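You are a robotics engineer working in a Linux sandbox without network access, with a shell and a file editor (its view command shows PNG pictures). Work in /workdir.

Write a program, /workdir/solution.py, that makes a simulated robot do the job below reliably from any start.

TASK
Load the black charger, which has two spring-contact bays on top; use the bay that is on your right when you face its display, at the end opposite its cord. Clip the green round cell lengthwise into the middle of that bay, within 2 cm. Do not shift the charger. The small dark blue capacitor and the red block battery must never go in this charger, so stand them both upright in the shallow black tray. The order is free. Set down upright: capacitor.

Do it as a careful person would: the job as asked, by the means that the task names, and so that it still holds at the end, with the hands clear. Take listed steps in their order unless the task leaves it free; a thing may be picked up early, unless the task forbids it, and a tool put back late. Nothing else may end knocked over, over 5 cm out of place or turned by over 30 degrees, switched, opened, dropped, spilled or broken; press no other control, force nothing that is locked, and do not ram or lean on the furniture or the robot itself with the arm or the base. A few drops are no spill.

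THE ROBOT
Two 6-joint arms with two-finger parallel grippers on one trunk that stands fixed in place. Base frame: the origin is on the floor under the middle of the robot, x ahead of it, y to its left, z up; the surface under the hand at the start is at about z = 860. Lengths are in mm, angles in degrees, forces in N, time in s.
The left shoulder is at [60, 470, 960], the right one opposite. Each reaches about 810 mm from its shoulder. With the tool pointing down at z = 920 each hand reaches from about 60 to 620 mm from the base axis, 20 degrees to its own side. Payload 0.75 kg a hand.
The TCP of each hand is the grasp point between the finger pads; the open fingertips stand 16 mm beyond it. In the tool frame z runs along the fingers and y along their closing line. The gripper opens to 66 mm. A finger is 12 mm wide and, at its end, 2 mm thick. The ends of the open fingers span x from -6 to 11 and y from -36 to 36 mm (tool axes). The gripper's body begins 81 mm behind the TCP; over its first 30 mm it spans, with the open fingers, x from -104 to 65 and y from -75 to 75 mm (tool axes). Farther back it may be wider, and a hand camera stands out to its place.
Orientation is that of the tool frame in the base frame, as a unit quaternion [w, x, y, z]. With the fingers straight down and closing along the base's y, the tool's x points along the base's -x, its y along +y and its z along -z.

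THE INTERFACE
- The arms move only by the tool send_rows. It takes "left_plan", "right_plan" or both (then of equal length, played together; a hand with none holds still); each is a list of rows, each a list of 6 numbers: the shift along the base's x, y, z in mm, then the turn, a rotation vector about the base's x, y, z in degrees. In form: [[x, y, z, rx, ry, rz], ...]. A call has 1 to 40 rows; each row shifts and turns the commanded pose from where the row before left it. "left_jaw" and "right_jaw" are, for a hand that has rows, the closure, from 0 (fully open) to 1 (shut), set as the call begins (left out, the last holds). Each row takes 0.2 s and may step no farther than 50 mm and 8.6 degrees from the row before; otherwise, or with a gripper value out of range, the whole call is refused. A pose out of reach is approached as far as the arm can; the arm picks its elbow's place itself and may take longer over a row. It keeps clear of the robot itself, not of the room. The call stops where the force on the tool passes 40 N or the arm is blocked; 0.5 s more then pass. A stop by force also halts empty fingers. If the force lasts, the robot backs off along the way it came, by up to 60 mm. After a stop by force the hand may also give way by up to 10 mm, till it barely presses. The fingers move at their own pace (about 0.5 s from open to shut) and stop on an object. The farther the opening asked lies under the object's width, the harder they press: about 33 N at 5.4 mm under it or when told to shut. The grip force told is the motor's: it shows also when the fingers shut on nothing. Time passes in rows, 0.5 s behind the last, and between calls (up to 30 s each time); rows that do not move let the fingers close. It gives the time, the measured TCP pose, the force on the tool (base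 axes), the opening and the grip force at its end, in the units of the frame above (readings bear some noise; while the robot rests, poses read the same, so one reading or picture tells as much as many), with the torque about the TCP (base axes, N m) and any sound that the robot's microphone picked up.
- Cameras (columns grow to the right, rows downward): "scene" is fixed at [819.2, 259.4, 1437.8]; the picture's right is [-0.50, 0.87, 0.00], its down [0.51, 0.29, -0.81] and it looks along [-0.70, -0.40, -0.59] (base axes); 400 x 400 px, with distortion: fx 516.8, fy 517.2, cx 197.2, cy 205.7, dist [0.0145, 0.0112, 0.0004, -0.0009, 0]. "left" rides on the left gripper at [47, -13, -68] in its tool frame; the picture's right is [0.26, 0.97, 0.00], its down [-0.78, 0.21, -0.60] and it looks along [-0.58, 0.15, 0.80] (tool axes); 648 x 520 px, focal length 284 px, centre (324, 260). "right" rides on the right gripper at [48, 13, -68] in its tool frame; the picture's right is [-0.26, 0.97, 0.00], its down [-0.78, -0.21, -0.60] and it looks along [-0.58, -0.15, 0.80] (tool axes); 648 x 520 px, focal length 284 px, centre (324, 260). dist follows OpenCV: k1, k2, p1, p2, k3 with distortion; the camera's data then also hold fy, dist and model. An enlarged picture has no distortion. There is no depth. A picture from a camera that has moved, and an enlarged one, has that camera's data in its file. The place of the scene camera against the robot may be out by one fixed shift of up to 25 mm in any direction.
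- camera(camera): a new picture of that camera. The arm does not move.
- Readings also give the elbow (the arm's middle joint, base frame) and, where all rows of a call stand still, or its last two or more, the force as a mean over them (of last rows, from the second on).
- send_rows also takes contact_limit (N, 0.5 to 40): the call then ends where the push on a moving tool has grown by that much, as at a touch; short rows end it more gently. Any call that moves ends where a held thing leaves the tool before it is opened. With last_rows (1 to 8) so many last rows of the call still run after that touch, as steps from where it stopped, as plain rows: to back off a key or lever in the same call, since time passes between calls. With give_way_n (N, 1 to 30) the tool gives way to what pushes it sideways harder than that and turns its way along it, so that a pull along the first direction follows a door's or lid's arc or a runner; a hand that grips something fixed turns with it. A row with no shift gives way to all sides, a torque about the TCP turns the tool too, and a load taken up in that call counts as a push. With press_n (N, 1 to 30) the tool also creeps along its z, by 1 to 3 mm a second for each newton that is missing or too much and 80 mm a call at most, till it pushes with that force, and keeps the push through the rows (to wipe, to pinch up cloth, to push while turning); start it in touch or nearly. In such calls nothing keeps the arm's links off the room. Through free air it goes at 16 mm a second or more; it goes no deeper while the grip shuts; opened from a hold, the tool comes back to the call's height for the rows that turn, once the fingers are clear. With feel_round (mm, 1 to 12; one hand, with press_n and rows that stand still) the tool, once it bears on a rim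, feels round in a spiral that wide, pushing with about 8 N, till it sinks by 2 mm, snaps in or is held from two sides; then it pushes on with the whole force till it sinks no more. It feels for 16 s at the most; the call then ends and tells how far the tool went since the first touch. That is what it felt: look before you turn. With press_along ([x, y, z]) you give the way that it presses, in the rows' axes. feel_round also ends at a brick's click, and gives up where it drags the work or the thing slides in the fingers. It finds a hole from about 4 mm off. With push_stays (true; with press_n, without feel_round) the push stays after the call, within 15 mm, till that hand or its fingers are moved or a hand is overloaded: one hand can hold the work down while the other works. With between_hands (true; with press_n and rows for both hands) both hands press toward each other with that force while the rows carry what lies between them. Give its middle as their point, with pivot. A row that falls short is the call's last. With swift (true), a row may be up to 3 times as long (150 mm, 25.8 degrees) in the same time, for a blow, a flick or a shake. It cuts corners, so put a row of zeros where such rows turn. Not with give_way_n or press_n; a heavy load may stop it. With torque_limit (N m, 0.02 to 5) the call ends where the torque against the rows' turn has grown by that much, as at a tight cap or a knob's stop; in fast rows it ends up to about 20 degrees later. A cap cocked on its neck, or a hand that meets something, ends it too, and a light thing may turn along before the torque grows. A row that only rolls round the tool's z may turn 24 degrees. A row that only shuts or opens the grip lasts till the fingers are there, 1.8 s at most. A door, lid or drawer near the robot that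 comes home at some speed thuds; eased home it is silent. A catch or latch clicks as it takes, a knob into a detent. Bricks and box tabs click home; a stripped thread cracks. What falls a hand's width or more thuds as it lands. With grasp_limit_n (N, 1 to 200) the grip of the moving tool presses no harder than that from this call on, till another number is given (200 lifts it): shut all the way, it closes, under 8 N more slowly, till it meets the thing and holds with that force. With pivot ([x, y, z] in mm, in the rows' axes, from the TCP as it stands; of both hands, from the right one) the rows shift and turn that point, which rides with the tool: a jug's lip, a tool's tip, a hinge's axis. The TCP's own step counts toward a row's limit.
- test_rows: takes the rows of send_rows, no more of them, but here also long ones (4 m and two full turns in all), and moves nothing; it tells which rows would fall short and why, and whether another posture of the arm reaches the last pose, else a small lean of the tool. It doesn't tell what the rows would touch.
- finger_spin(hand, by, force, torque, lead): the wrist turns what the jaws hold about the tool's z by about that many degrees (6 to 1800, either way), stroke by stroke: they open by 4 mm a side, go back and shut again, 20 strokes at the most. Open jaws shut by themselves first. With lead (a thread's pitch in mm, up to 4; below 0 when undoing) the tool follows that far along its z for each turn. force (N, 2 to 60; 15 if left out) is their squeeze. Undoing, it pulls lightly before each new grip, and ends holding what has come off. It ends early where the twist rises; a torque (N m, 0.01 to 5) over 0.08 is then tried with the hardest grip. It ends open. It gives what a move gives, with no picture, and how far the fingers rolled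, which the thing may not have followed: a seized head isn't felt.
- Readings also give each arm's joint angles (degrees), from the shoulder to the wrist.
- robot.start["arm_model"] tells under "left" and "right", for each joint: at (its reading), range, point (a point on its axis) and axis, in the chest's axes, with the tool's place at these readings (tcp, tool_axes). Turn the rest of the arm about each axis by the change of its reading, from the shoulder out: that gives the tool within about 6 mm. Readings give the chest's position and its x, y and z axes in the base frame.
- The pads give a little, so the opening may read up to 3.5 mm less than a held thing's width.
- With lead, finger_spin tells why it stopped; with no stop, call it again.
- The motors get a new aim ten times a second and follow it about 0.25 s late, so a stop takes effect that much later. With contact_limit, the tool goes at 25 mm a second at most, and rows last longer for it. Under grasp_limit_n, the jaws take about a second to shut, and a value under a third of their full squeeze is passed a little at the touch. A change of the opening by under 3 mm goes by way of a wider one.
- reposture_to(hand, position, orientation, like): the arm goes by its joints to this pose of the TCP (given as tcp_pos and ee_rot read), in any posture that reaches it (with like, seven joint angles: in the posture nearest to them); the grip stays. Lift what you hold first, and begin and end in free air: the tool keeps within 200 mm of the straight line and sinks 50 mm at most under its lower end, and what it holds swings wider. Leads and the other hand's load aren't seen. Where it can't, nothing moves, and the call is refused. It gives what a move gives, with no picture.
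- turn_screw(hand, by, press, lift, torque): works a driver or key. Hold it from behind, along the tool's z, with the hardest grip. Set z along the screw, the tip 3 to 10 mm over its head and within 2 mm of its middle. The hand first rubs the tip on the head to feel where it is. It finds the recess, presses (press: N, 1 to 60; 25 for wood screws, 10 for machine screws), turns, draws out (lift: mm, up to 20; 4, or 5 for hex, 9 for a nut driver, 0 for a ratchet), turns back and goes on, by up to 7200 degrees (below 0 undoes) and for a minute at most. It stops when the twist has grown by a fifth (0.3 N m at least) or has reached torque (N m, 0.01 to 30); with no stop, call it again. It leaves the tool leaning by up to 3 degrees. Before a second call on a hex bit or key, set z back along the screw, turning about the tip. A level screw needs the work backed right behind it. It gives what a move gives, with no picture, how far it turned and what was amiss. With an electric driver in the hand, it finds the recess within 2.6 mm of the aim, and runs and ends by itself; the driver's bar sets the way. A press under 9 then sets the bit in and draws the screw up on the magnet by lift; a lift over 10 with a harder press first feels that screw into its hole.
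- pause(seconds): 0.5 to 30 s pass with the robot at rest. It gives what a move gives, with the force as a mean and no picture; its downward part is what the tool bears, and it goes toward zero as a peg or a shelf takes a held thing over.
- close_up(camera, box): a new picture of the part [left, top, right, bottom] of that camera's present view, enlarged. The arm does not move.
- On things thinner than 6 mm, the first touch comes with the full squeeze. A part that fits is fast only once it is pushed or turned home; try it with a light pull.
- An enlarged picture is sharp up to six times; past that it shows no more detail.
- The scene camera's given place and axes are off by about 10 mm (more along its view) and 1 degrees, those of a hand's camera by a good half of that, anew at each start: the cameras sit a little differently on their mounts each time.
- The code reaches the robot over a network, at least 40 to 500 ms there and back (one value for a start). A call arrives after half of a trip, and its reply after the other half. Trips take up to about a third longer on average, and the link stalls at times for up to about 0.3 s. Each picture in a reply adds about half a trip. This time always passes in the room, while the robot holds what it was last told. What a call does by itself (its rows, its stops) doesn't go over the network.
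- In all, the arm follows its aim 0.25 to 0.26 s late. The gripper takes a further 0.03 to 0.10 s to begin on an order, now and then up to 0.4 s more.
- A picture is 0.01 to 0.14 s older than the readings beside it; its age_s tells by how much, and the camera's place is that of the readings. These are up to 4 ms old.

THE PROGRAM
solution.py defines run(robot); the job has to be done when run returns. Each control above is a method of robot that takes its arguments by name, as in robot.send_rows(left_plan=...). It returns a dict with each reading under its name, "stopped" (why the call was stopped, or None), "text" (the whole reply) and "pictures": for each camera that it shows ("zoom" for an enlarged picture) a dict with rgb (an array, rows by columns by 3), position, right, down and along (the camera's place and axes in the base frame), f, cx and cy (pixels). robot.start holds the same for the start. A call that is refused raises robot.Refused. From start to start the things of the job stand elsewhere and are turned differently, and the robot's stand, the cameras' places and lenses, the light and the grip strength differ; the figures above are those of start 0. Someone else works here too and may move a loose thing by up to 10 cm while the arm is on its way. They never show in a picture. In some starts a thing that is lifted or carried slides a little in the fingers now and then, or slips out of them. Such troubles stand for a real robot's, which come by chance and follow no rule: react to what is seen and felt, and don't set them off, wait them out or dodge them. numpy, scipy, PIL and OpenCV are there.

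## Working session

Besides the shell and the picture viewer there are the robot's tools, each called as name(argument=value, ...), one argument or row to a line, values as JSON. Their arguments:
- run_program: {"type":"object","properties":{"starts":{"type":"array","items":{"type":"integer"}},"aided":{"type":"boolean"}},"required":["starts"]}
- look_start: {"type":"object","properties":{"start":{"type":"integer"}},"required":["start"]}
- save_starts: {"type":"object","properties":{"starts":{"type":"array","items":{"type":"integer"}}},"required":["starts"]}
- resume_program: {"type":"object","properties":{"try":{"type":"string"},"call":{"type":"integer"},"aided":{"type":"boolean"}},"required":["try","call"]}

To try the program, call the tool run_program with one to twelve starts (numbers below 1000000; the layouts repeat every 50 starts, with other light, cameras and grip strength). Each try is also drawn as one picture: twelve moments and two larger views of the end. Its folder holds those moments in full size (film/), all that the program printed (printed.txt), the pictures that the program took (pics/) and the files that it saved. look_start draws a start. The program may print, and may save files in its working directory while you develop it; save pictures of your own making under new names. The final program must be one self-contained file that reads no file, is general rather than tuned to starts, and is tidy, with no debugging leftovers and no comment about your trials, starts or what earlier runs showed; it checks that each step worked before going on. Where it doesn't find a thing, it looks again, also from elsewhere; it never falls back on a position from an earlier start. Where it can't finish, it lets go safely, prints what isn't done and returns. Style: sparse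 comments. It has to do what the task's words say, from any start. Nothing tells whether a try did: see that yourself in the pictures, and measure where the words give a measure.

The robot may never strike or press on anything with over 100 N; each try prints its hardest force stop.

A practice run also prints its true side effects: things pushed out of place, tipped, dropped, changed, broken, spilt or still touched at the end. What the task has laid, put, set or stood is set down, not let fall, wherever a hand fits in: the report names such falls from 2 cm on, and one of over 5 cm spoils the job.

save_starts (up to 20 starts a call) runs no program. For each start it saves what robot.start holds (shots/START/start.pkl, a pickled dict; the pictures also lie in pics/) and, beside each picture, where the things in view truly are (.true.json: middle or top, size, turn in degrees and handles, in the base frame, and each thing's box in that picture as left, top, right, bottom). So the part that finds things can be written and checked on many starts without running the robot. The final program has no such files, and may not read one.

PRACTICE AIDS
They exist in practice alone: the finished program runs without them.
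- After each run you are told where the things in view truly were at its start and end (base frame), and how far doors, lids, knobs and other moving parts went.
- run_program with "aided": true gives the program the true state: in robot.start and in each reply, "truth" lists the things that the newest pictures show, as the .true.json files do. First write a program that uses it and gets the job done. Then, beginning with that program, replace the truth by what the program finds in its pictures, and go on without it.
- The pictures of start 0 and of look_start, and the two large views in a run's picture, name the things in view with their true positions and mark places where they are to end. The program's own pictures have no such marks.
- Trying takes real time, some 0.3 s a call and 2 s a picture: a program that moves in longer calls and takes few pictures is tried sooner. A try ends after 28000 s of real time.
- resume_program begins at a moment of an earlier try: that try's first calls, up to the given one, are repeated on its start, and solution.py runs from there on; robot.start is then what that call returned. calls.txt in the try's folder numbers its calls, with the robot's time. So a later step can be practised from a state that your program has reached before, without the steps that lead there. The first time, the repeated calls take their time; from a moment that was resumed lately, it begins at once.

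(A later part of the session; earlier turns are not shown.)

```bash
cd /workdir && cat src/60_room.py src/70_plan.py
```

```text
# ---------------------------------------------------------------- looking and calibrating

CRUISE = TABLE + 100


def finger_edges(opening):
    samples = []
    for side in (1, -1):
        near, ridge, far, _, _, ridge_top, far_top, _ = finger(opening, side, 32)
        inside = (ridge_top + far_top) / 2
        samples += along(near, far, "dark", inside, 1.0, 1.5)
        samples += along(ridge, ridge_top, "dark", inside, 2) + along(far, far_top, "dark", inside, 2)
    return samples


class Clutter:
    """How high anything may stand at each place: what no picture has shown to be air over the bare bench."""

    corner, step, levels = np.array([140, -580]), 4, np.array([3, 9, 16, 24, 32, 40, 48])

    def __init__(self):
        self.points = np.stack([level_grid(self.corner, (640, 580), TABLE + z, self.step) for z in self.levels])
        self.empty = np.zeros(self.points.shape[:3], bool)

    def carve(self, view):
        bare = cv2.morphologyEx(np.uint8(view.mask("bench")), cv2.MORPH_CLOSE, np.ones((3, 3), np.uint8)) * (view.hidden == 0)
        bare = cv2.erode(bare, cv2.getStructuringElement(cv2.MORPH_ELLIPSE, (13, 13)))
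        self.empty |= view.sample(bare, view.project(np.vstack(self.points)), 0).reshape(self.empty.shape) > 0.5

    def heights(self, boxes):
        """The map, without the places that known boxes account for."""
        heights = (~self.empty * (self.levels[:, None, None] + 4.0)).max(axis=0)
        for box in boxes:
            heights[box.distance(self.points[0] * [1, 1, 0] + Z * (box.top - 1)) < 8] = 0
        return heights

    def read(self, heights, points):
        cells = np.clip(np.int32((points[..., :2] - self.corner) / self.step + 0.5), 0, np.array(heights.shape[::-1]) - 1)
        return heights[cells[..., 1], cells[..., 0]]


class Room:
    """The cameras, and one Kalman filter for the arms' joint errors and the places of charger and tray."""

    def __init__(self, robot):
        self.robot = robot
        self.arms = [Arm(robot, name) for name in HANDS]
        self.charger, self.tray = Charger(), Tray()
        self.state = np.zeros(30)
        self.doubt = np.diag(np.square([1.3, 1.3, 1.3, 3, 3, 3, 1.5, 1.5, 1.5, 0.5, 0.5, 0.5] * 2 + [200] * 6))
        for arm, first in zip(self.arms, (0, 12)):
            arm.slot = slice(first, first + 12)
            arm.errors = self.state[arm.slot]
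        for fixture, first in ((self.charger, 24), (self.tray, 27)):
            fixture.slot = slice(first, first + 3)
            fixture.place = self.state[fixture.slot]
        self.table = {name: table_colour(picture["rgb"]) for name, picture in robot.start["pictures"].items()}
        self.things = [Battery(), Capacitor(), Cell()]
        self.clutter, self.uncarved, self.busy = Clutter(), [], None

    def look(self, arm=None, box=None, at_load=False):
        """A picture from a hand's camera, or from the scene camera."""
        name = arm.name if arm else "scene"
        if box is None:
            picture = self.robot.camera(camera=name)["pictures"][name]
        else:
            picture = self.robot.close_up(camera=name, box=box)["pictures"]["zoom"]
        if self.table[name] is None:
            self.table[name] = table_colour(picture["rgb"])
        table = 170 * TABLE_TINT if self.table[name] is None else self.table[name]
        view = View(picture, arm.tip @ arm.mount if arm else camera_pose(picture), table)
        view.arm = arm
        if arm:
            view.q = arm.q
            for side, part in itertools.product((1, -1), (finger, knuckle)):
                view.hide(arm.tip(part(arm.opening, side)), view.f / 110)
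            if arm.load and not at_load:
                view.hide(arm.tip(arm.held(arm.load.body)), view.f / 50)
            self.uncarved += [view] * (box is None)
        return view

    def zoom(self, view, points, margin, at_load=False):
        """An enlarged picture of the points, from the camera of a view that is still current."""
        pixels = view.project(points)
        low, high = pixels.min(axis=0), pixels.max(axis=0)
        share = np.clip(((high - low + 2 * margin * view.scale(points.mean(axis=0))) / view.size).max(), 1 / 6, 1)
        half = share * view.size / 2
        middle = np.clip((low + high) / 2, half, view.size - half)
        return self.look(view.arm, [int(round(v)) for v in np.r_[middle - half, middle + half]], at_load)

    def nearest_arm(self, point):
        return min(self.arms, key=lambda arm: np.linalg.norm(point - arm.shoulder) - 40 * (arm is self.busy))

    def travel(self, arm, goal):
        """Takes a hand to a pose by way of the free air, once the other is out of the way. An empty hand opens."""
        if self.busy not in (None, arm):
            self.park(self.busy)
        self.busy = arm
        tip, goals = arm.tip, []
        if np.linalg.norm((goal.p - tip.p)[:2]) > 15 or np.linalg.norm(tip.step_to(goal)[3:]) > 15:
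            goals = [arm.above(pose, CRUISE - pose.p[2]) for pose in (tip, goal) if pose.p[2] < CRUISE - 15]
        arm.move(*[pose for pose in goals if arm.solve(pose) is not None], goal, **({} if arm.load else arm.jaw(FULL_OPENING)))

    def park(self, arm):
        self.travel(arm, Pose((250, 380 * arm.sign, CRUISE + 70), DOWN))
        self.busy = None

    def vantage(self, arm, point, yaw, distance=200.0):
        """A tip pose from which the hand's camera sees the point just beyond the fingertips."""
        hinge = unit(np.cross(point - arm.shoulder, Z))
        for lean, change in itertools.product((0, 10, 20, 30, 40, 50), (0, 20)):
            rotation = turn(hinge * lean) @ turn(Z * (yaw + change)) @ DOWN
            pose = Pose(point - rotation @ (arm.mount.p + distance * unit([-0.26, 0.09 * arm.sign, 0.96])), rotation)
            pose.p[2] = max(pose.p[2], CRUISE - 10)
            if arm.stretch(pose.p, rotation[:, 2]) < LONGEST_STRETCH - 15 and arm.solve(pose) is not None:
                return pose
        return None

    def align_camera(self, arm):
        """Finds the camera's true place on the hand from the outline of the fingers."""
        for y, yaw in ((400, 0), (330, -50), (200, 40), (120, -90)):
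            self.travel(arm, Pose((240, y * arm.sign, CRUISE), turn(Z * yaw * arm.sign) @ DOWN))
            fingers, doubt, shares = Pose(), np.diag(np.square([8, 8, 8, 0.7, 0.7, 0.7])), []
            for opening, reaches in ((FULL_OPENING, [16, 10, 5, 2, 1]), (24, [3, 2, 1, 0.6])):
                if opening < FULL_OPENING:
                    arm.grip(opening, rows=3)
                view, edges = self.look(arm), finger_edges(arm.opening)
                self.uncarved.pop()
                view.pose, view.hidden[:] = arm.mount, 0
                fit = fit_edges(view, fingers, lambda eye: edges, doubt, reaches)
                fingers, doubt = fit.pose, np.linalg.inv(np.linalg.inv(doubt) + fit.information)
                shares.append(fit.share)
            if min(shares) > 0.75:
                arm.mount = fingers.inverse() @ arm.mount
                return
        raise Trouble(f"the {arm.name} camera doesn't show its fingers clearly")

    def slack(self, arm, point):
        """The doubt (mm, degrees) that an arm's unknown errors leave in the pose of something seen at a point."""
        if arm is None:
            return np.array([20, 20, 15, 1.5, 1.5, 1.5])
        seen = arm.tip.inverse() @ Pose(point)
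        slopes = np.array([Pose(point).step_to(arm.tip_at(arm.q, arm.errors + d) @ seen) for d in 0.1 * np.eye(12)]).T / 0.1
        return np.sqrt(np.diag(slopes @ self.doubt[arm.slot, arm.slot] @ slopes.T))

    def learn(self, fixture, view, fit):
        """Takes a sighting into the filter; tells whether it agreed with a level thing on the bench.

        Only a full view may give the fixture a new place."""
        arm, seen = view.arm, view.pose.inverse() @ fit.pose
        weight = fit.information @ np.linalg.inv(np.eye(6) + np.diag(fixture.blur ** 2) @ fit.information)

        def miss(state):
            return fixture.pose_at(state[fixture.slot]).step_to(arm.tip_at(view.q, state[arm.slot]) @ arm.mount @ seen)

        for moved in [False] * fixture.known + [True] * (fit.count > fixture.least_count):
            start, doubt = self.state.copy(), self.doubt.copy()
            if moved:
                start[fixture.slot] = *fit.pose.p[:2], heading(fit.pose.R[:, 0])
                doubt[fixture.slot], doubt[:, fixture.slot] = 0, 0
                doubt[fixture.slot, fixture.slot] = 200 ** 2 * np.eye(3)
            state, prior = start.copy(), np.linalg.inv(doubt)
            for _ in range(4):
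                error = miss(state)
                slopes = np.array([miss(state + d) - error for d in 0.01 * np.eye(30)]).T / 0.01
                information = prior + slopes.T @ weight @ slopes
                state -= np.linalg.solve(information, slopes.T @ weight @ error + prior @ (state - start))
            self.surprise = miss(state) @ weight @ miss(state) + (state - start) @ prior @ (state - start)
            if self.surprise < (40 if fit.share > 0.8 else 15):
                self.state[:], self.doubt, fixture.known = state, np.linalg.inv(information), True
                return True
        return False

    def unsettle(self, fixture):
        """Allows for a touch having shifted a fixture a little."""
        self.doubt[fixture.slot, fixture.slot] += np.eye(3)

    def sight(self, arm, fixture, expected):
        """Measures a fixture from where the hand is; tells whether it was seen near the expected point."""
        view = self.look(arm)
        spots = [fixture.pose] * fixture.known + [p for p in fixture.search(view) if np.linalg.norm(p.p - expected) < 140]
        for spot in spots[:3]:
            close = self.zoom(view, spot(fixture.body), 22)
            fits = [fixture.fit(close, guess, self.slack(arm, spot.p)) for guess in fixture.guesses(close, spot)]
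            for fit in sorted(fits, key=lambda fit: -fit.count):
                pinned = np.linalg.eigvalsh(fit.information[:2, :2])[0] > 2 and fit.count > fixture.least_count / 2
                if pinned and fit.share > fixture.least_share and self.learn(fixture, close, fit):
                    return True
        return False

    def view_fixture(self, arm, fixture, point, yaw, distance=200.0):
        pose = self.vantage(arm, point, yaw * arm.sign, distance)
        if pose is None:
            return False
        self.travel(arm, pose)
        return self.sight(arm, fixture, point)

    def find_fixture(self, arm, fixture):
        hints = [fixture.pose] * fixture.known + fixture.search(self.look())
        sweep = [fixture.pose_at((x, y * arm.sign, 0)) for y in (0, 150, 300, -150) for x in (440, 300)]
        for hint in hints + sweep:
            if any(self.view_fixture(arm, fixture, hint.p, yaw, 230) for yaw in ((0, -60) if hint in hints else (0,))):
                return
        raise Trouble(f"the {fixture.name} wasn't found")

    def calibrate(self):
        left, right = self.arms
        self.busy = right
        for arm, near, far in ((left, self.charger, self.tray), (right, self.tray, self.charger)):
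            self.align_camera(arm)
            self.find_fixture(arm, near)
            for yaw, distance in ((65, 210), (-90, 185)):
                self.view_fixture(arm, near, near.pose.p, yaw, distance)
            hints = [far.pose] if far.known else far.search(self.look(), 1)
            for hint in hints:
                self.view_fixture(arm, far, hint.p, -60, 280)
        return True

    def heights(self):
        """The clutter map, brought up to date."""
        while self.uncarved:
            view = self.uncarved.pop()
            view.pose = view.arm.tip_at(view.q) @ view.arm.mount
            self.clutter.carve(view)
        known = [Box(thing.pose, thing.low, thing.high) for thing in self.things if thing.pose is not None]
        return self.clutter.heights(known + [self.charger.box, self.tray.box])

    def floors(self, view, pixel):
        """Heights of the surfaces that something seen at a pixel may rest on."""
        on_deck = self.charger.covers(view.on_level(pixel, self.charger.floor + 7), 8)
        in_tray = self.tray.covers(view.on_level(pixel, self.tray.floor + 12), 5)
        return [self.tray.floor if in_tray else TABLE] + [self.charger.floor, self.charger.floor - 5] * bool(on_deck)

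    def spot(self, arm, thing, view=None, anywhere=True):
        """Looks for a thing from where a camera is, and notes its pose if it shows."""
        view = view or self.look(arm)
        patches = [(view.on_level(pixels.mean(axis=0), TABLE + 12), pixels) for pixels in thing.blobs(view)]
        if thing.pose is not None:
            far = [np.linalg.norm(point - thing.pose.p) > 140 for point, _ in patches]
            patches = [patches[i] for i in np.argsort(far, kind="stable") if anywhere or not far[i]]
        for point, pixels in patches[:3]:
            close = self.zoom(view, view.on_level(pixels, TABLE + 12), 20)
            blobs = sorted(thing.blobs(close), key=lambda blob: np.linalg.norm(blob - close.project(point), axis=1).mean())
            for blob in blobs[:1]:
                floors = self.floors(close, blob.mean(axis=0))
                slack, likely = self.slack(arm, point), []
                if self.charger.floor in floors:
                    slack = slack + [0, 0, 3, 8, 8, 0]
                    likely = [self.charger.in_bay(*rest) for rest in ((0, 0), (5.5, 14), (3.5, -7)) if isinstance(thing, Cell)]
                pose = thing.match(close, blob, floors, slack, likely)
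                if pose is not None:
                    thing.pose = pose
                    return True
        return False

    def search(self, thing):
        """Looks for a thing with a hand's camera: from where it is, from over the likeliest place, then all over."""
        if self.busy and self.spot(self.busy, thing):
            return
        self.spot(None, thing)
        points = [np.array([x, y, TABLE]) for y in (60, 220, -100, 380, -260, -420) for x in (290, 450)]
        if thing.pose is not None:
            points = [thing.pose.p] + sorted(points, key=lambda point: np.linalg.norm(point - thing.pose.p))
        for yaw, point in itertools.product((0, -80), points):
            arm = self.nearest_arm(point)
            pose = self.vantage(arm, point, yaw * arm.sign, 230)
            if pose is not None:
                self.travel(arm, pose)
                if self.spot(arm, thing):
                    return
        thing.pose = None
        raise Trouble(f"the {thing.name} wasn't found")


# ---------------------------------------------------------------- planning

def hand_points(arm, opening):
    """Points on the fingers, and points on the rest of the hand, in the tip frame."""
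    fingers = [(x, side * (opening / 2 + y), -h) for side in (1, -1) for h in (0, 5, 11, 18, 26, 34, 42, 50)
               for x in np.linspace(-5 - 0.353 * h, 5 + 0.194 * h, 3) for y in (0.1 * h, 2 + 0.457 * h)]
    knuckles = [(x, side * (opening / 2 + y), z) for side in (1, -1) for y in (30, 62) for x, z in ((-20, -55), (2, -48), (20, -62))]
    body = level_grid((-107, -75), (62, 76), -98, 1)[::30, ::28].reshape(-1, 3)
    camera = arm.mount(level_grid((-22, -22), (23, 23), 0, 22).reshape(-1, 3))
    return np.array(fingers), np.vstack([knuckles, body, camera])


class Site:
    """Poses that a thing may take on one surface, in each of its symmetric turns, with a cost for choosing each."""

    def __init__(self, kind, floor, thing, choices):
        self.kind, self.floor = kind, floor
        self.positions = np.array([pose.p for pose, _ in choices for _ in thing.turns])
        self.rotations = np.array([pose.R @ spin for pose, _ in choices for spin in thing.turns])
        self.costs = np.repeat([float(cost) for _, cost in choices], len(thing.turns))


class Planner:
    """Chooses hand, grasp and route for one thing, among the obstacles known at this moment."""

    def __init__(self, room, thing):
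        self.room, self.thing, self.heights = room, thing, room.heights()
        self.others = [Box(t.pose, t.low, t.high) for t in room.things if t is not thing and t.pose is not None]
        self.boxes = self.others + room.tray.walls() + [room.charger.box]

    def clearance(self, points, floor=TABLE):
        gaps = [box.distance(points).min(axis=-1) for box in self.boxes if box.top > floor + 1]
        return np.min(gaps + [np.full(len(points), 99)], axis=0)

    def in_clutter(self, points, margin=0.0):
        heights = self.room.clutter.read(self.heights, points)
        return (heights > 0) & (points[..., 2] < TABLE + heights + margin)

    def rate(self, arm, site, hold, opening):
        """Tip positions and rotations for a hold on each of a site's poses, with their costs."""
        positions, rotations = site.positions + site.rotations @ hold.p, site.rotations @ hold.R
        stretch, lean = arm.stretch(positions, rotations[:, :, 2]), np.degrees(np.arccos(np.clip(-rotations[:, 2, 2], -1, 1)))
        cost = site.costs + (np.maximum(stretch - 545, 0) / 22) ** 2 + (lean / 25) ** 2
        cost += (rotations[:, 2, 1] / 0.2) ** 2 * (site.kind == "bay")
        cost[(stretch > LONGEST_STRETCH) | (stretch < 270) | (lean > (58 if arm.load else 52))] = np.inf
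        left = np.isfinite(cost)
        if left.any():
            fingers, rest = (positions[left, None] + part @ rotations[left].transpose(0, 2, 1) for part in hand_points(arm, opening))
            gap = np.minimum(self.clearance(fingers, site.floor), self.clearance(rest, site.floor) - 4)
            air = np.minimum(fingers[..., 2].min(axis=1), rest[..., 2].min(axis=1) - 5) - site.floor
            crowding = (np.maximum(12 - gap, 0) / 5) ** 2 + 0.12 * self.in_clutter(np.hstack([fingers, rest])).sum(axis=1)
            cost[left] += np.where((gap < 2) | (air < -0.6), np.inf, crowding + 0.3 * np.maximum(2 - air, 0))
        swing = np.degrees(np.arccos(np.clip(rotations[:, :, 0] @ arm.tip.R[:, 0], -1, 1)))
        return positions, rotations, cost + np.minimum(swing / 60, 0.25 + swing / 500)

    def best(self, arm, site, hold, opening):
        """The cheapest tip pose that the joints allow, with its cost."""
        positions, rotations, costs = self.rate(arm, site, hold, opening)
        for index in np.argsort(costs)[:6]:
            pose = Pose(positions[index], rotations[index])
            q = arm.solve(pose) if np.isfinite(costs[index]) else None
            if q is not None and abs(q[5]) < 155 and 12 < q[4] < 116:
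                return pose, costs[index]
        return None, np.inf

    def here(self):
        pose, room = self.thing.pose, self.room
        floors = [f.floor for f in (room.tray, room.charger) if f.covers(pose.p) and pose.p[2] > f.floor - 3]
        return Site("here", min(max(floors + [TABLE]), self.thing.bottom(pose) + 6 * bool(floors)), self.thing, [(pose, 0)])

    def resting(self, point, rotation, floor):
        return Pose((point[0], point[1], floor - self.thing.bottom(Pose(R=rotation))), rotation)

    def goal(self):
        charger, tray = self.room.charger, self.room.tray
        if isinstance(self.thing, Cell):
            choices = [(charger.in_bay(rise, 14), cost) for rise, cost in ((8, 0), (10, 1.5))]
            return Site("bay", charger.floor + 2, self.thing, choices)
        choices = []
        for x, y in itertools.product((-46, -32, 0, 32, 46), (-18, 0, 18)):
            point = tray.pose((x, y, 0))
            gap = min([box.distance(point) for box in self.others] + [99])
            cost = abs(y) / 15 + abs(abs(x) - 32) / 16 + max(60 - gap, 0) / 10 if gap > 28 else np.inf
            choices += [(self.resting(point, rotation, tray.floor), cost) for rotation in self.thing.stances]
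        return Site("tray", tray.floor, self.thing, sorted(choices, key=lambda choice: choice[1])[:4 * len(self.thing.stances)])

    def bench(self):
        """Places on the bare bench, best where both hands reach."""
        grid = self.room.clutter.points[0]
        free = cv2.distanceTransform(np.uint8(self.heights == 0), cv2.DIST_L2, 5) * self.room.clutter.step
        free = np.min([free] + [box.distance(grid) for box in self.boxes + [self.room.tray.box]], axis=0)
        reach = np.max([np.linalg.norm((grid - arm.shoulder)[..., :2], axis=-1) for arm in self.room.arms], axis=0)
        cost = (np.maximum(75 - free, 0) / 22) ** 2 + (np.maximum(reach - 520, 0) / 30) ** 2
        cost[free < 30] = np.inf
        if isinstance(self.thing, Cell):
            rotations = [turn(Z * yaw) @ self.room.charger.seated.R for yaw in range(-60, 61, 15)]
        else:
            rotations = self.thing.stances + [turn(Z * yaw) @ self.thing.pose.R for yaw in range(0, 360, 30) if not self.thing.upright]
        choices = []
        for _ in range(4):
            best = np.unravel_index(cost.argmin(), cost.shape)
            choices += [(self.resting(grid[best], rotation, TABLE), cost[best] / 2) for rotation in rotations]
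            cost[np.linalg.norm(grid - grid[best], axis=-1) < 45] = np.inf
        return Site("bench", TABLE, self.thing, choices)

    def plan(self):
        """Hand, grasp, tip pose and the site to go to: the goal, or a place on the bench from which a hand gets it there."""
        thing, here, goal = self.thing, self.here(), self.goal()
        ways = list(itertools.product(self.room.arms, thing.grasps))
        takes = {(arm, grasp): self.best(arm, here, grasp.pose, grasp.opening) for arm, grasp in ways}
        finish = {(arm, grasp): self.best(arm, goal, grasp.pose, grasp.width + 5)[1] + grasp.cost for arm, grasp in ways}
        options = [(takes[way][1] + finish[way], way, goal) for way in ways]
        detour = 4 + 3 * thing.relays
        if min(option[0] for option in options) > detour + 1:
            relay, turns = self.bench(), len(thing.turns)
            onward = np.min([self.rate(arm, relay, grasp.pose, grasp.opening)[2] + finish[arm, grasp] for arm, grasp in ways], axis=0)
            relay.costs = np.repeat(onward.reshape(-1, turns).min(axis=1), turns)
            for arm, grasp in ways:
                cost = takes[arm, grasp][1] + grasp.cost + detour
                if cost + relay.costs.min() < min(option[0] for option in options):
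                    options.append((cost + self.best(arm, relay, grasp.pose, grasp.width + 5)[1], (arm, grasp), relay))
        self.cost, way, site = min(options, key=lambda option: option[0])
        if not np.isfinite(self.cost):
            raise Trouble(f"no hand has a safe way to move the {thing.name}")
        return *way, takes[way][0], site

    def plan_press(self):
        """Hand and tip pose that push the cell onto its seat."""
        seat = Site("bay", self.room.charger.floor, self.thing, [(self.room.charger.seated, 0)])
        options = [(arm, *self.best(arm, seat, hold, STRADDLE)) for arm in self.room.arms for hold in self.thing.straddles]
        arm, tip, _ = min(options, key=lambda option: option[2] - (option[0] is self.room.busy))
        if tip is None:
            raise Trouble("no hand can press the cell home")
        return arm, tip

    def route(self, arm, held, goal):
        """The raised ends and the sideways bend of a carry: no higher than needed, and only the cell over the charger."""
        start, charger = arm.tip, self.room.charger
        load = held(np.vstack([self.thing.body, self.thing.paint[::3]]))
        points = np.vstack([load, *hand_points(arm, arm.opening)])
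        shares, aside, options = np.linspace(0, 1, 24), unit(np.cross(goal.p - start.p, Z)), []
        turned = np.array([points @ (turn(start.step_to(goal)[3:] * t) @ start.R).T for t in shares])
        for bend, height in itertools.product((0, -40, 40, -80, 80, -120, 120), (18, 28, 38, 48, 58, 70, 85)):
            ends = [arm.above(pose, max(TABLE + height - pose(load)[:, 2].min(), 12 * (pose is goal))) for pose in (start, goal)]
            track = np.linspace(ends[0].p, ends[1].p, len(shares)) + np.outer(4 * shares * (1 - shares), aside * bend)
            swept = track[:, None] + turned
            cost = height / 25 + abs(bend) / 60 + (np.maximum(14 - self.clearance(swept), 0).max() / 3) ** 2
            cost += 1.5 * self.in_clutter(swept, 10).any(axis=1).sum() ** 0.5
            cost += 50 * (arm.stretch(track[12], unit(start.R[:, 2] + goal.R[:, 2])) > LONGEST_STRETCH)
            if not isinstance(self.thing, Cell):
                cost += (np.maximum(50 - charger.box.distance(track[3:] * [1, 1, 0] + Z * TABLE), 0).max() / 12) ** 2
            options.append((cost, *ends, aside * bend))
        return min(options, key=lambda option: option[0])[1:]
```

```bash
cd /workdir && cat src/80_job.py
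```

```text
# ---------------------------------------------------------------- the job

ROUNDS, ATTEMPTS = 4, 5


class Job:
    def __init__(self, robot):
        self.room, self.troubled = Room(robot), False
        self.done = dict.fromkeys(self.room.things, False)

    def fixture_for(self, thing):
        return self.room.charger if isinstance(thing, Cell) else self.room.tray

    def over_bay(self, thing):
        """Whether it is the cell, lying plus to plus along the right bay, clipped in or not."""
        charger = self.room.charger
        offset = (thing.pose.p - charger.seated.p) @ charger.pose.R
        aligned = angle_between(thing.pose.R[:, 2], charger.seated.R[:, 2]) < 25
        return isinstance(thing, Cell) and aligned and np.all(np.abs(offset) < (5, 7, 10))

    def rise(self, cell):
        """How far the cell's higher end stands above its seat."""
        return cell.pose.p[2] + 22 * abs(cell.pose.R[2, 2]) - self.room.charger.seated.p[2]

    def arrived(self, thing):
        if isinstance(thing, Cell):
            return thing.clipped and self.over_bay(thing) and self.rise(thing) < 7
        return thing.upright and self.room.tray.covers(thing.pose.p, -10)

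    def inspect(self, thing):
        """Finds a thing; near its goal, it and the goal are measured from the same place."""
        room, fixture = self.room, self.fixture_for(thing)
        if thing.pose is None or not fixture.covers(thing.pose.p):
            room.search(thing)
            if not fixture.covers(thing.pose.p, 15):
                return
        arm = room.busy
        if arm and np.linalg.norm(arm.tip.p - thing.pose.p) < 140 and room.sight(arm, fixture, fixture.pose.p) and room.spot(arm, thing):
            return
        arm = room.nearest_arm(fixture.pose.p)
        for yaw in (0, -70, 65):
            if room.view_fixture(arm, fixture, fixture.pose.p, yaw, 185) and room.spot(arm, thing):
                return
        room.find_fixture(arm, fixture)
        room.search(thing)

    def confirm(self, arm, thing, grasp, within, others=()):
        """The tip pose for a grasp after a new look, or None if the thing isn't where it was."""
        room, before = self.room, thing.pose
        view = room.look(arm)
        if not room.spot(arm, thing, view):
            room.search(thing)
            return None
        for other in others:
            room.spot(arm, other, view, anywhere=False)
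        planner = Planner(room, thing)
        tip, _ = planner.best(arm, planner.here(), grasp.pose, grasp.opening)
        if tip is not None and np.linalg.norm(thing.pose.p - before.p) < within and angle_between(tip.R[:, 1], arm.tip.R[:, 1]) < 25:
            return tip
        return None

    def reach(self, thing):
        """Puts an open hand round the thing, looking twice on the way; returns hand, grasp and the site to go to."""
        room = self.room
        for _ in range(6):
            arm, grasp, tip, site = Planner(room, thing).plan()
            room.travel(arm, arm.backed(tip, 75))
            tip = self.confirm(arm, thing, grasp, 18, [other for other in room.things if other is not thing])
            if tip is None:
                continue
            clear = thing.pose(thing.body)[:, 2].max() + 9 - tip.p[2]
            arm.move(arm.backed(tip, clear), **arm.jaw(grasp.opening))
            tip = self.confirm(arm, thing, grasp, 6)
            if tip is not None:
                arm.settle(arm.backed(tip, clear), 1.5, 3, vertical=0.3)
                arm.move(tip, speed=50)
                arm.settle(tip, 1.3, 3)
                return arm, grasp, site
        raise Trouble(f"the {thing.name} never showed twice in the same place")

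    def take(self, thing):
        arm, grasp, site = self.reach(thing)
        arm.grip(0, rows=3)
        if abs(arm.opening + 1.2 - grasp.width) > 3.5:
            raise Trouble(f"the fingers closed to {arm.opening:.0f} mm on the {thing.name}")
        self.touched(arm)
        held = arm.tip.inverse() @ thing.pose
        arm.load, arm.held = thing, Pose(held.p * [1, 0, 1], held.R)
        thing.presses, thing.felt_home, thing.clipped = 0, False, False
        arm.move(arm.above(arm.tip, 15), speed=60)
        self.check_hold(arm)
        return arm, site

    def check_hold(self, arm):
        """Makes sure that the load is still between the fingers, and measures how it sits there."""
        room, thing = self.room, arm.load
        if arm.opening < 8:
            raise Trouble(f"the {thing.name} slipped out of the fingers")
        close = room.zoom(room.look(arm), arm.tip(arm.held(thing.body)), 12, at_load=True)
        close.pose = arm.mount
        fit = fit_edges(close, arm.held, thing.edges, [4, 0.7, 4, 2, 8, 2], [5, 3, 1.5, 1])
        if fit.share > 0.6 and fit.count > 12:
            arm.held = fit.pose
        return fit

    def target(self, arm, site):
        """The tip pose that leaves the load on a site, as things stand now."""
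        planner = Planner(self.room, arm.load)
        tip, _ = planner.best(arm, site if site.kind == "bench" else planner.goal(), arm.held.inverse(), arm.opening + 6)
        if tip is None:
            raise Trouble(f"the {arm.name} hand can't set the {arm.load.name} down as it holds it")
        return planner, tip

    def carry(self, arm, site):
        """Brings the load over a site and checks both; returns the tip pose that leaves it there."""
        room, fixture = self.room, self.fixture_for(arm.load)
        (planner, tip), found = self.target(arm, site), site.kind == "bench"
        for _ in range(4):
            first, last, bend = planner.route(arm, arm.held, tip)
            path = arm.line(arm.q, first, 80)
            arm.play(path + arm.line(path[-1], last, 100, bend))
            there = site.kind != "bench" and room.sight(arm, fixture, fixture.pose.p) or found
            if not there:
                room.find_fixture(arm, fixture)
                found = True
            self.check_hold(arm)
            before, (planner, tip) = tip, self.target(arm, site)
            if there and np.linalg.norm(tip.p - before.p) < 12 and angle_between(tip.R[:, 0], before.R[:, 0]) < 20:
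                return tip
        raise Trouble(f"the place for the {arm.load.name} keeps changing")

    def deliver(self, arm, site):
        thing, tip = arm.load, self.carry(arm, site)
        if site.kind == "bay":
            hover, snug = (tip.moved(self.room.charger.pose.R @ shift) for shift in ((0, -2, 7), (0, 2.8, -1)))
            arm.move(hover, speed=50)
            arm.settle(hover, 0.8, 5, vertical=0.2)
            arm.move(tip, snug, speed=30)
        else:
            arm.move(tip.moved(Z * 9), speed=60)
            arm.settle(tip.moved(Z * 9), 2.5, 2, vertical=0.3)
            arm.move(tip.moved(-Z * 2.5), speed=30)
        thing.pose = arm.tip @ arm.held
        thing.relays += site.kind == "bench"
        self.let_go(arm, 5 if site.kind == "bay" else 10)

    def touched(self, arm):
        for fixture in (self.room.charger, self.room.tray):
            if fixture.covers(arm.tip.p, 20):
                self.room.unsettle(fixture)

    def let_go(self, arm, gap):
        arm.load = None
        self.touched(arm)
        arm.grip(arm.opening + gap, rows=2)
        arm.move(arm.backed(arm.tip, 32), speed=60)
        arm.move(arm.backed(arm.tip, 35), **arm.jaw(FULL_OPENING))

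    def see_in_bay(self, arm, cell):
        room = self.room
        if not (room.sight(arm, room.charger, room.charger.pose.p) and room.spot(arm, cell) and self.over_bay(cell)):
            raise Trouble("the cell doesn't show in the bay")

    def press(self, cell):
        """Pushes both ends of the cell down, the higher one first, with a fingertip on either side of its back."""
        room, felt_before = self.room, cell.felt_home
        arm, middle = Planner(room, cell).plan_press()
        hold = room.charger.seated.inverse() @ middle
        room.travel(arm, arm.backed(middle, 60))
        self.see_in_bay(arm, cell)
        seated, slope = room.charger.seated, cell.pose.R[2, 2]
        high = seated.R[:, 2] * np.copysign(1, slope)
        pushes = [(high, np.clip(cell.pose.p[2] + 14 * abs(slope) - seated.p[2], 0, 9)), (-high, 0)]
        cell.felt_home = all([self.push_home(arm, (seated @ hold).moved(14 * end), -end, rise) for end, rise in pushes])
        cell.clipped = cell.felt_home and felt_before
        arm.move(arm.backed(middle, 60), **arm.jaw(FULL_OPENING))
        self.see_in_bay(arm, cell)
        cell.clipped |= cell.felt_home and self.rise(cell) < 3.3

    def push_home(self, arm, home, inward, rise):
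        """Pushes harder and harder, and towards the cell's middle; tells whether the tips came to rest at `home`."""
        arm.move(home.moved(Z * 15), speed=60, **arm.jaw(STRADDLE))
        arm.settle(home.moved(Z * 15), 1.0, 4, vertical=0.2)
        path = arm.line(arm.q, home.moved(Z * rise), 30)
        try:
            arm.play(path)
            for force in range(4, 20, 3):
                rise = min(rise, max(arm.tip.p[2] - home.p[2], 0))
                path += arm.line(path[-1], home.moved(Z * rise), 60)[-1:]
                arm.play(path[-1:] * 2, push=force * (0.25 * inward - Z), aimed=path[-2])
                if arm.tip.p[2] < home.p[2] + 1 or arm.opening > STRADDLE + 3.5:
                    break
            left = arm.tip.p[2] - home.p[2]
            arm.play(path[-1:] * 2, aimed=path[-1])
        except Trouble:
            left = arm.tip.p[2] - home.p[2]
        self.touched(arm)
        arm.move(arm.above(arm.tip, home.p[2] + 16 - arm.tip.p[2]), speed=40, **arm.jaw(STRADDLE + 7))
        return -3.5 < left < 1.5

    def recover(self):
        """After trouble: sets down what is held, and takes the hand clear."""
        arm = self.room.busy
        if arm is None:
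            return
        arm.send([np.zeros(6)] * 2)
        if arm.load and arm.opening > 8:
            try:
                return self.deliver(arm, Planner(self.room, arm.load).bench())
            except Trouble as trouble:
                report(trouble)
            arm.send([np.zeros(6)] * 2)
        if arm.load and arm.opening > 8:
            self.lower_load(arm)
        if arm.tip.p[2] < CRUISE - 15:
            self.let_go(arm, 8)
        arm.load = None

    def lower_load(self, arm):
        """Lowers the load onto whatever lies under it."""
        room, pose = self.room, arm.tip @ arm.held
        floor = max([TABLE] + [fixture.floor for fixture in (room.tray, room.charger) if fixture.covers(pose.p)])
        arm.move(arm.tip.moved(Z * (floor - 2 - arm.load.bottom(pose))), speed=30)

    def attempt(self, step, *arguments):
        """Runs a step, after clearing up the trouble of the one before; returns its result, or None."""
        try:
            if self.troubled:
                self.recover()
            self.troubled = False
            return step(*arguments)
        except Exception as trouble:
            report(trouble)
            self.troubled = True
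            return None

    def check(self, thing):
        self.done[thing] = False
        self.inspect(thing)
        self.done[thing] = self.arrived(thing)
        return True

    def worth_pressing(self, cell):
        """No press helps a cell whose minus end lies on top of the spring's tab."""
        on_tab = self.room.charger.pose.inverse()(cell.pose.p)[1] < -3
        return self.over_bay(cell) and cell.presses < (3 if cell.felt_home else 0 if on_tab else 2)

    def advance(self, thing):
        if self.worth_pressing(thing):
            thing.presses += 1
            self.press(thing)
        else:
            self.deliver(*self.take(thing))

    def finish(self, thing):
        """Works on a thing until a look shows it where it belongs; tells whether the first look already did."""
        for count in range(ATTEMPTS + 1):
            if self.attempt(self.check, thing) is None:
                break
            if self.done[thing]:
                return count == 0
            if count < ATTEMPTS:
                self.attempt(self.advance, thing)
        return False

    def work(self):
        """Goes over the three things till a whole round finds nothing to do."""
        room = self.room
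        if not (self.attempt(room.calibrate) or self.attempt(room.calibrate)):
            return
        for thing in room.things[::-1]:
            self.attempt(room.search, thing)
        for _ in range(ROUNDS):
            if all([self.finish(thing) for thing in room.things]):
                break


def report(trouble):
    print(trouble)


def run(robot):
    job = Job(robot)
    job.work()
    for _ in range(2):
        if job.room.busy:
            job.attempt(job.room.park, job.room.busy)
    for thing, done in job.done.items():
        print(f"{'Done' if done else 'NOT done'}: the {thing.name} in the {job.fixture_for(thing).name}")
```

```bash
cd /workdir && cat dev/mk.py dev/rep.py dev/b7.py dev/show.py dev/ed.py; ls runs | tail -20; ls runs/026_start13
```

```text
import sys,glob,base64,zlib
parts=[open(f).read() for f in sorted(glob.glob('src/*.py'))]+[open('dev/rec.py').read()]
if len(sys.argv)>2: parts.append('SNAP=%r\n'%base64.b64encode(zlib.compress(open(sys.argv[2],'rb').read())).decode())
parts.append(open(sys.argv[1]).read())
open('solution.py','w').write(''.join(parts)); compile(''.join(parts),'s','exec')
import sys,glob,re
for d in sorted(glob.glob('runs/%s_*'%sys.argv[1])):
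    L=open(d+'/notes.txt').read().splitlines()
    plans=[' '.join([l.split()[2][:3],l.split()[3][0],l.split()[-3][:2]]) for l in L if l.startswith('PLAN')]
    print('==',d,[l for l in L if l.startswith('END')][0],'|',', '.join(plans),'| presses',sum(l.startswith('PRESS') for l in L))
    last={}
    for l in L:
        if re.match(r'    ~ \d+ ',l):
            k=re.match(r'\s+~ \d+ (.+?) -?\d+ -?\d+ \d+ yaw',l).group(1)
            if k.strip() not in ('rechargeable cell','capacitor','block battery'): last[k]=last.get(k,[])+[l.strip()]
        elif re.search('TROUBLE|BUG|NOT|STOP|SOUND|HOME False|Traceback',l): print('  ',l[:150])
    for k,v in last.items(): print('  ',len(v),v[0],'...',v[-1] if len(v)>1 else '')
exec(open('dev/env.py').read())
run=sorted(glob.glob('runs/%s*'%sys.argv[1]))[0]; R={r['n']:r for r in records(run)}
T={'c':Capacitor,'b':Battery,'e':Cell}[sys.argv[2]]()
ims=[]
_fe=fit_edges
def fit_edges(view,guess,*a,**k):
    f=_fe(view,guess,*a,**k); print('   guess',guess.p,guess.R[:,2],'fit',f.pose.p,f.pose.R[:,2],'%.2f'%f.share,f.count,'shine %.2f'%T.shine(view,f.pose)); return f
room=Room.__new__(Room); room.charger,room.tray=Charger(),Tray(); room.charger.known=room.tray.known=True
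for n in map(int,sys.argv[3:]):
    v=view_of(R[n]); im=gam(rgb(R[n]),0.7); m=v.mask(T.colour); im[m]=im[m]//2+np.uint8([0,100,0])
    room.charger.place,room.tray.place=R[n]['state'][24:27],R[n]['state'][27:30]
    for b in T.blobs(v)[:1]:
        floors=room.floors(v,b.mean(axis=0)); askew=np.array([0,0,3,8,8,0])*(room.charger.floor in floors)
        p=T.match(v,b,floors,np.array([1,1,1,.3,.3,.3])+askew,[room.charger.in_bay(*r) for r in ((0,0),(5.5,14),(3.5,-7))]*(room.charger.floor in floors)); print(n,None if p is None else (p.p,p.R[:,2]))
        if p is not None: hull(im,v,p(T.paint))
    label(im,str(n)); ims.append(im)
grid(ims,3,'pics/show.png',0.7)
exec(open('dev/env.py').read())
run=sorted(glob.glob('runs/%s*'%sys.argv[1]))[0]; R={r['n']:r for r in records(run)}
ims=[]
for n in map(int,sys.argv[2:]):
    im=gam(rgb(R[n]),0.7); im=cv2.resize(im,(648,520)); label(im,str(n)+R[n]['cam'][0]); ims.append(im)
grid(ims,3 if len(ims)>4 else 2,'pics/show.png',0.75 if len(ims)>4 else 1)
def sub(f,a,b):
    import glob
    f=f if '/' in f else glob.glob('src/%s*'%f)[0]
    s=open(f).read(); assert s.count(a)==1,(f,a,s.count(a)); open(f,'w').write(s.replace(a,b))
def between(f,a,b,new):
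    import glob
    f=f if '/' in f else glob.glob('src/%s*'%f)[0]
    s=open(f).read(); i=s.index(a); j=len(s) if b is None else s.index(b,i); open(f,'w').write(s[:i]+new+s[j:])
023_start5
023_start9
024_start1
024_start15
024_start29
024_start5
025_start15
025_start33
025_start34
025_start38
025_start5
025_start9
026_start11
026_start12
026_start13
026_start16
026_start17
026_start18
026_start19
026_start20
calls.txt
film
film.png
notes.txt
pics
printed.txt
rec.pkl
solution.py
```

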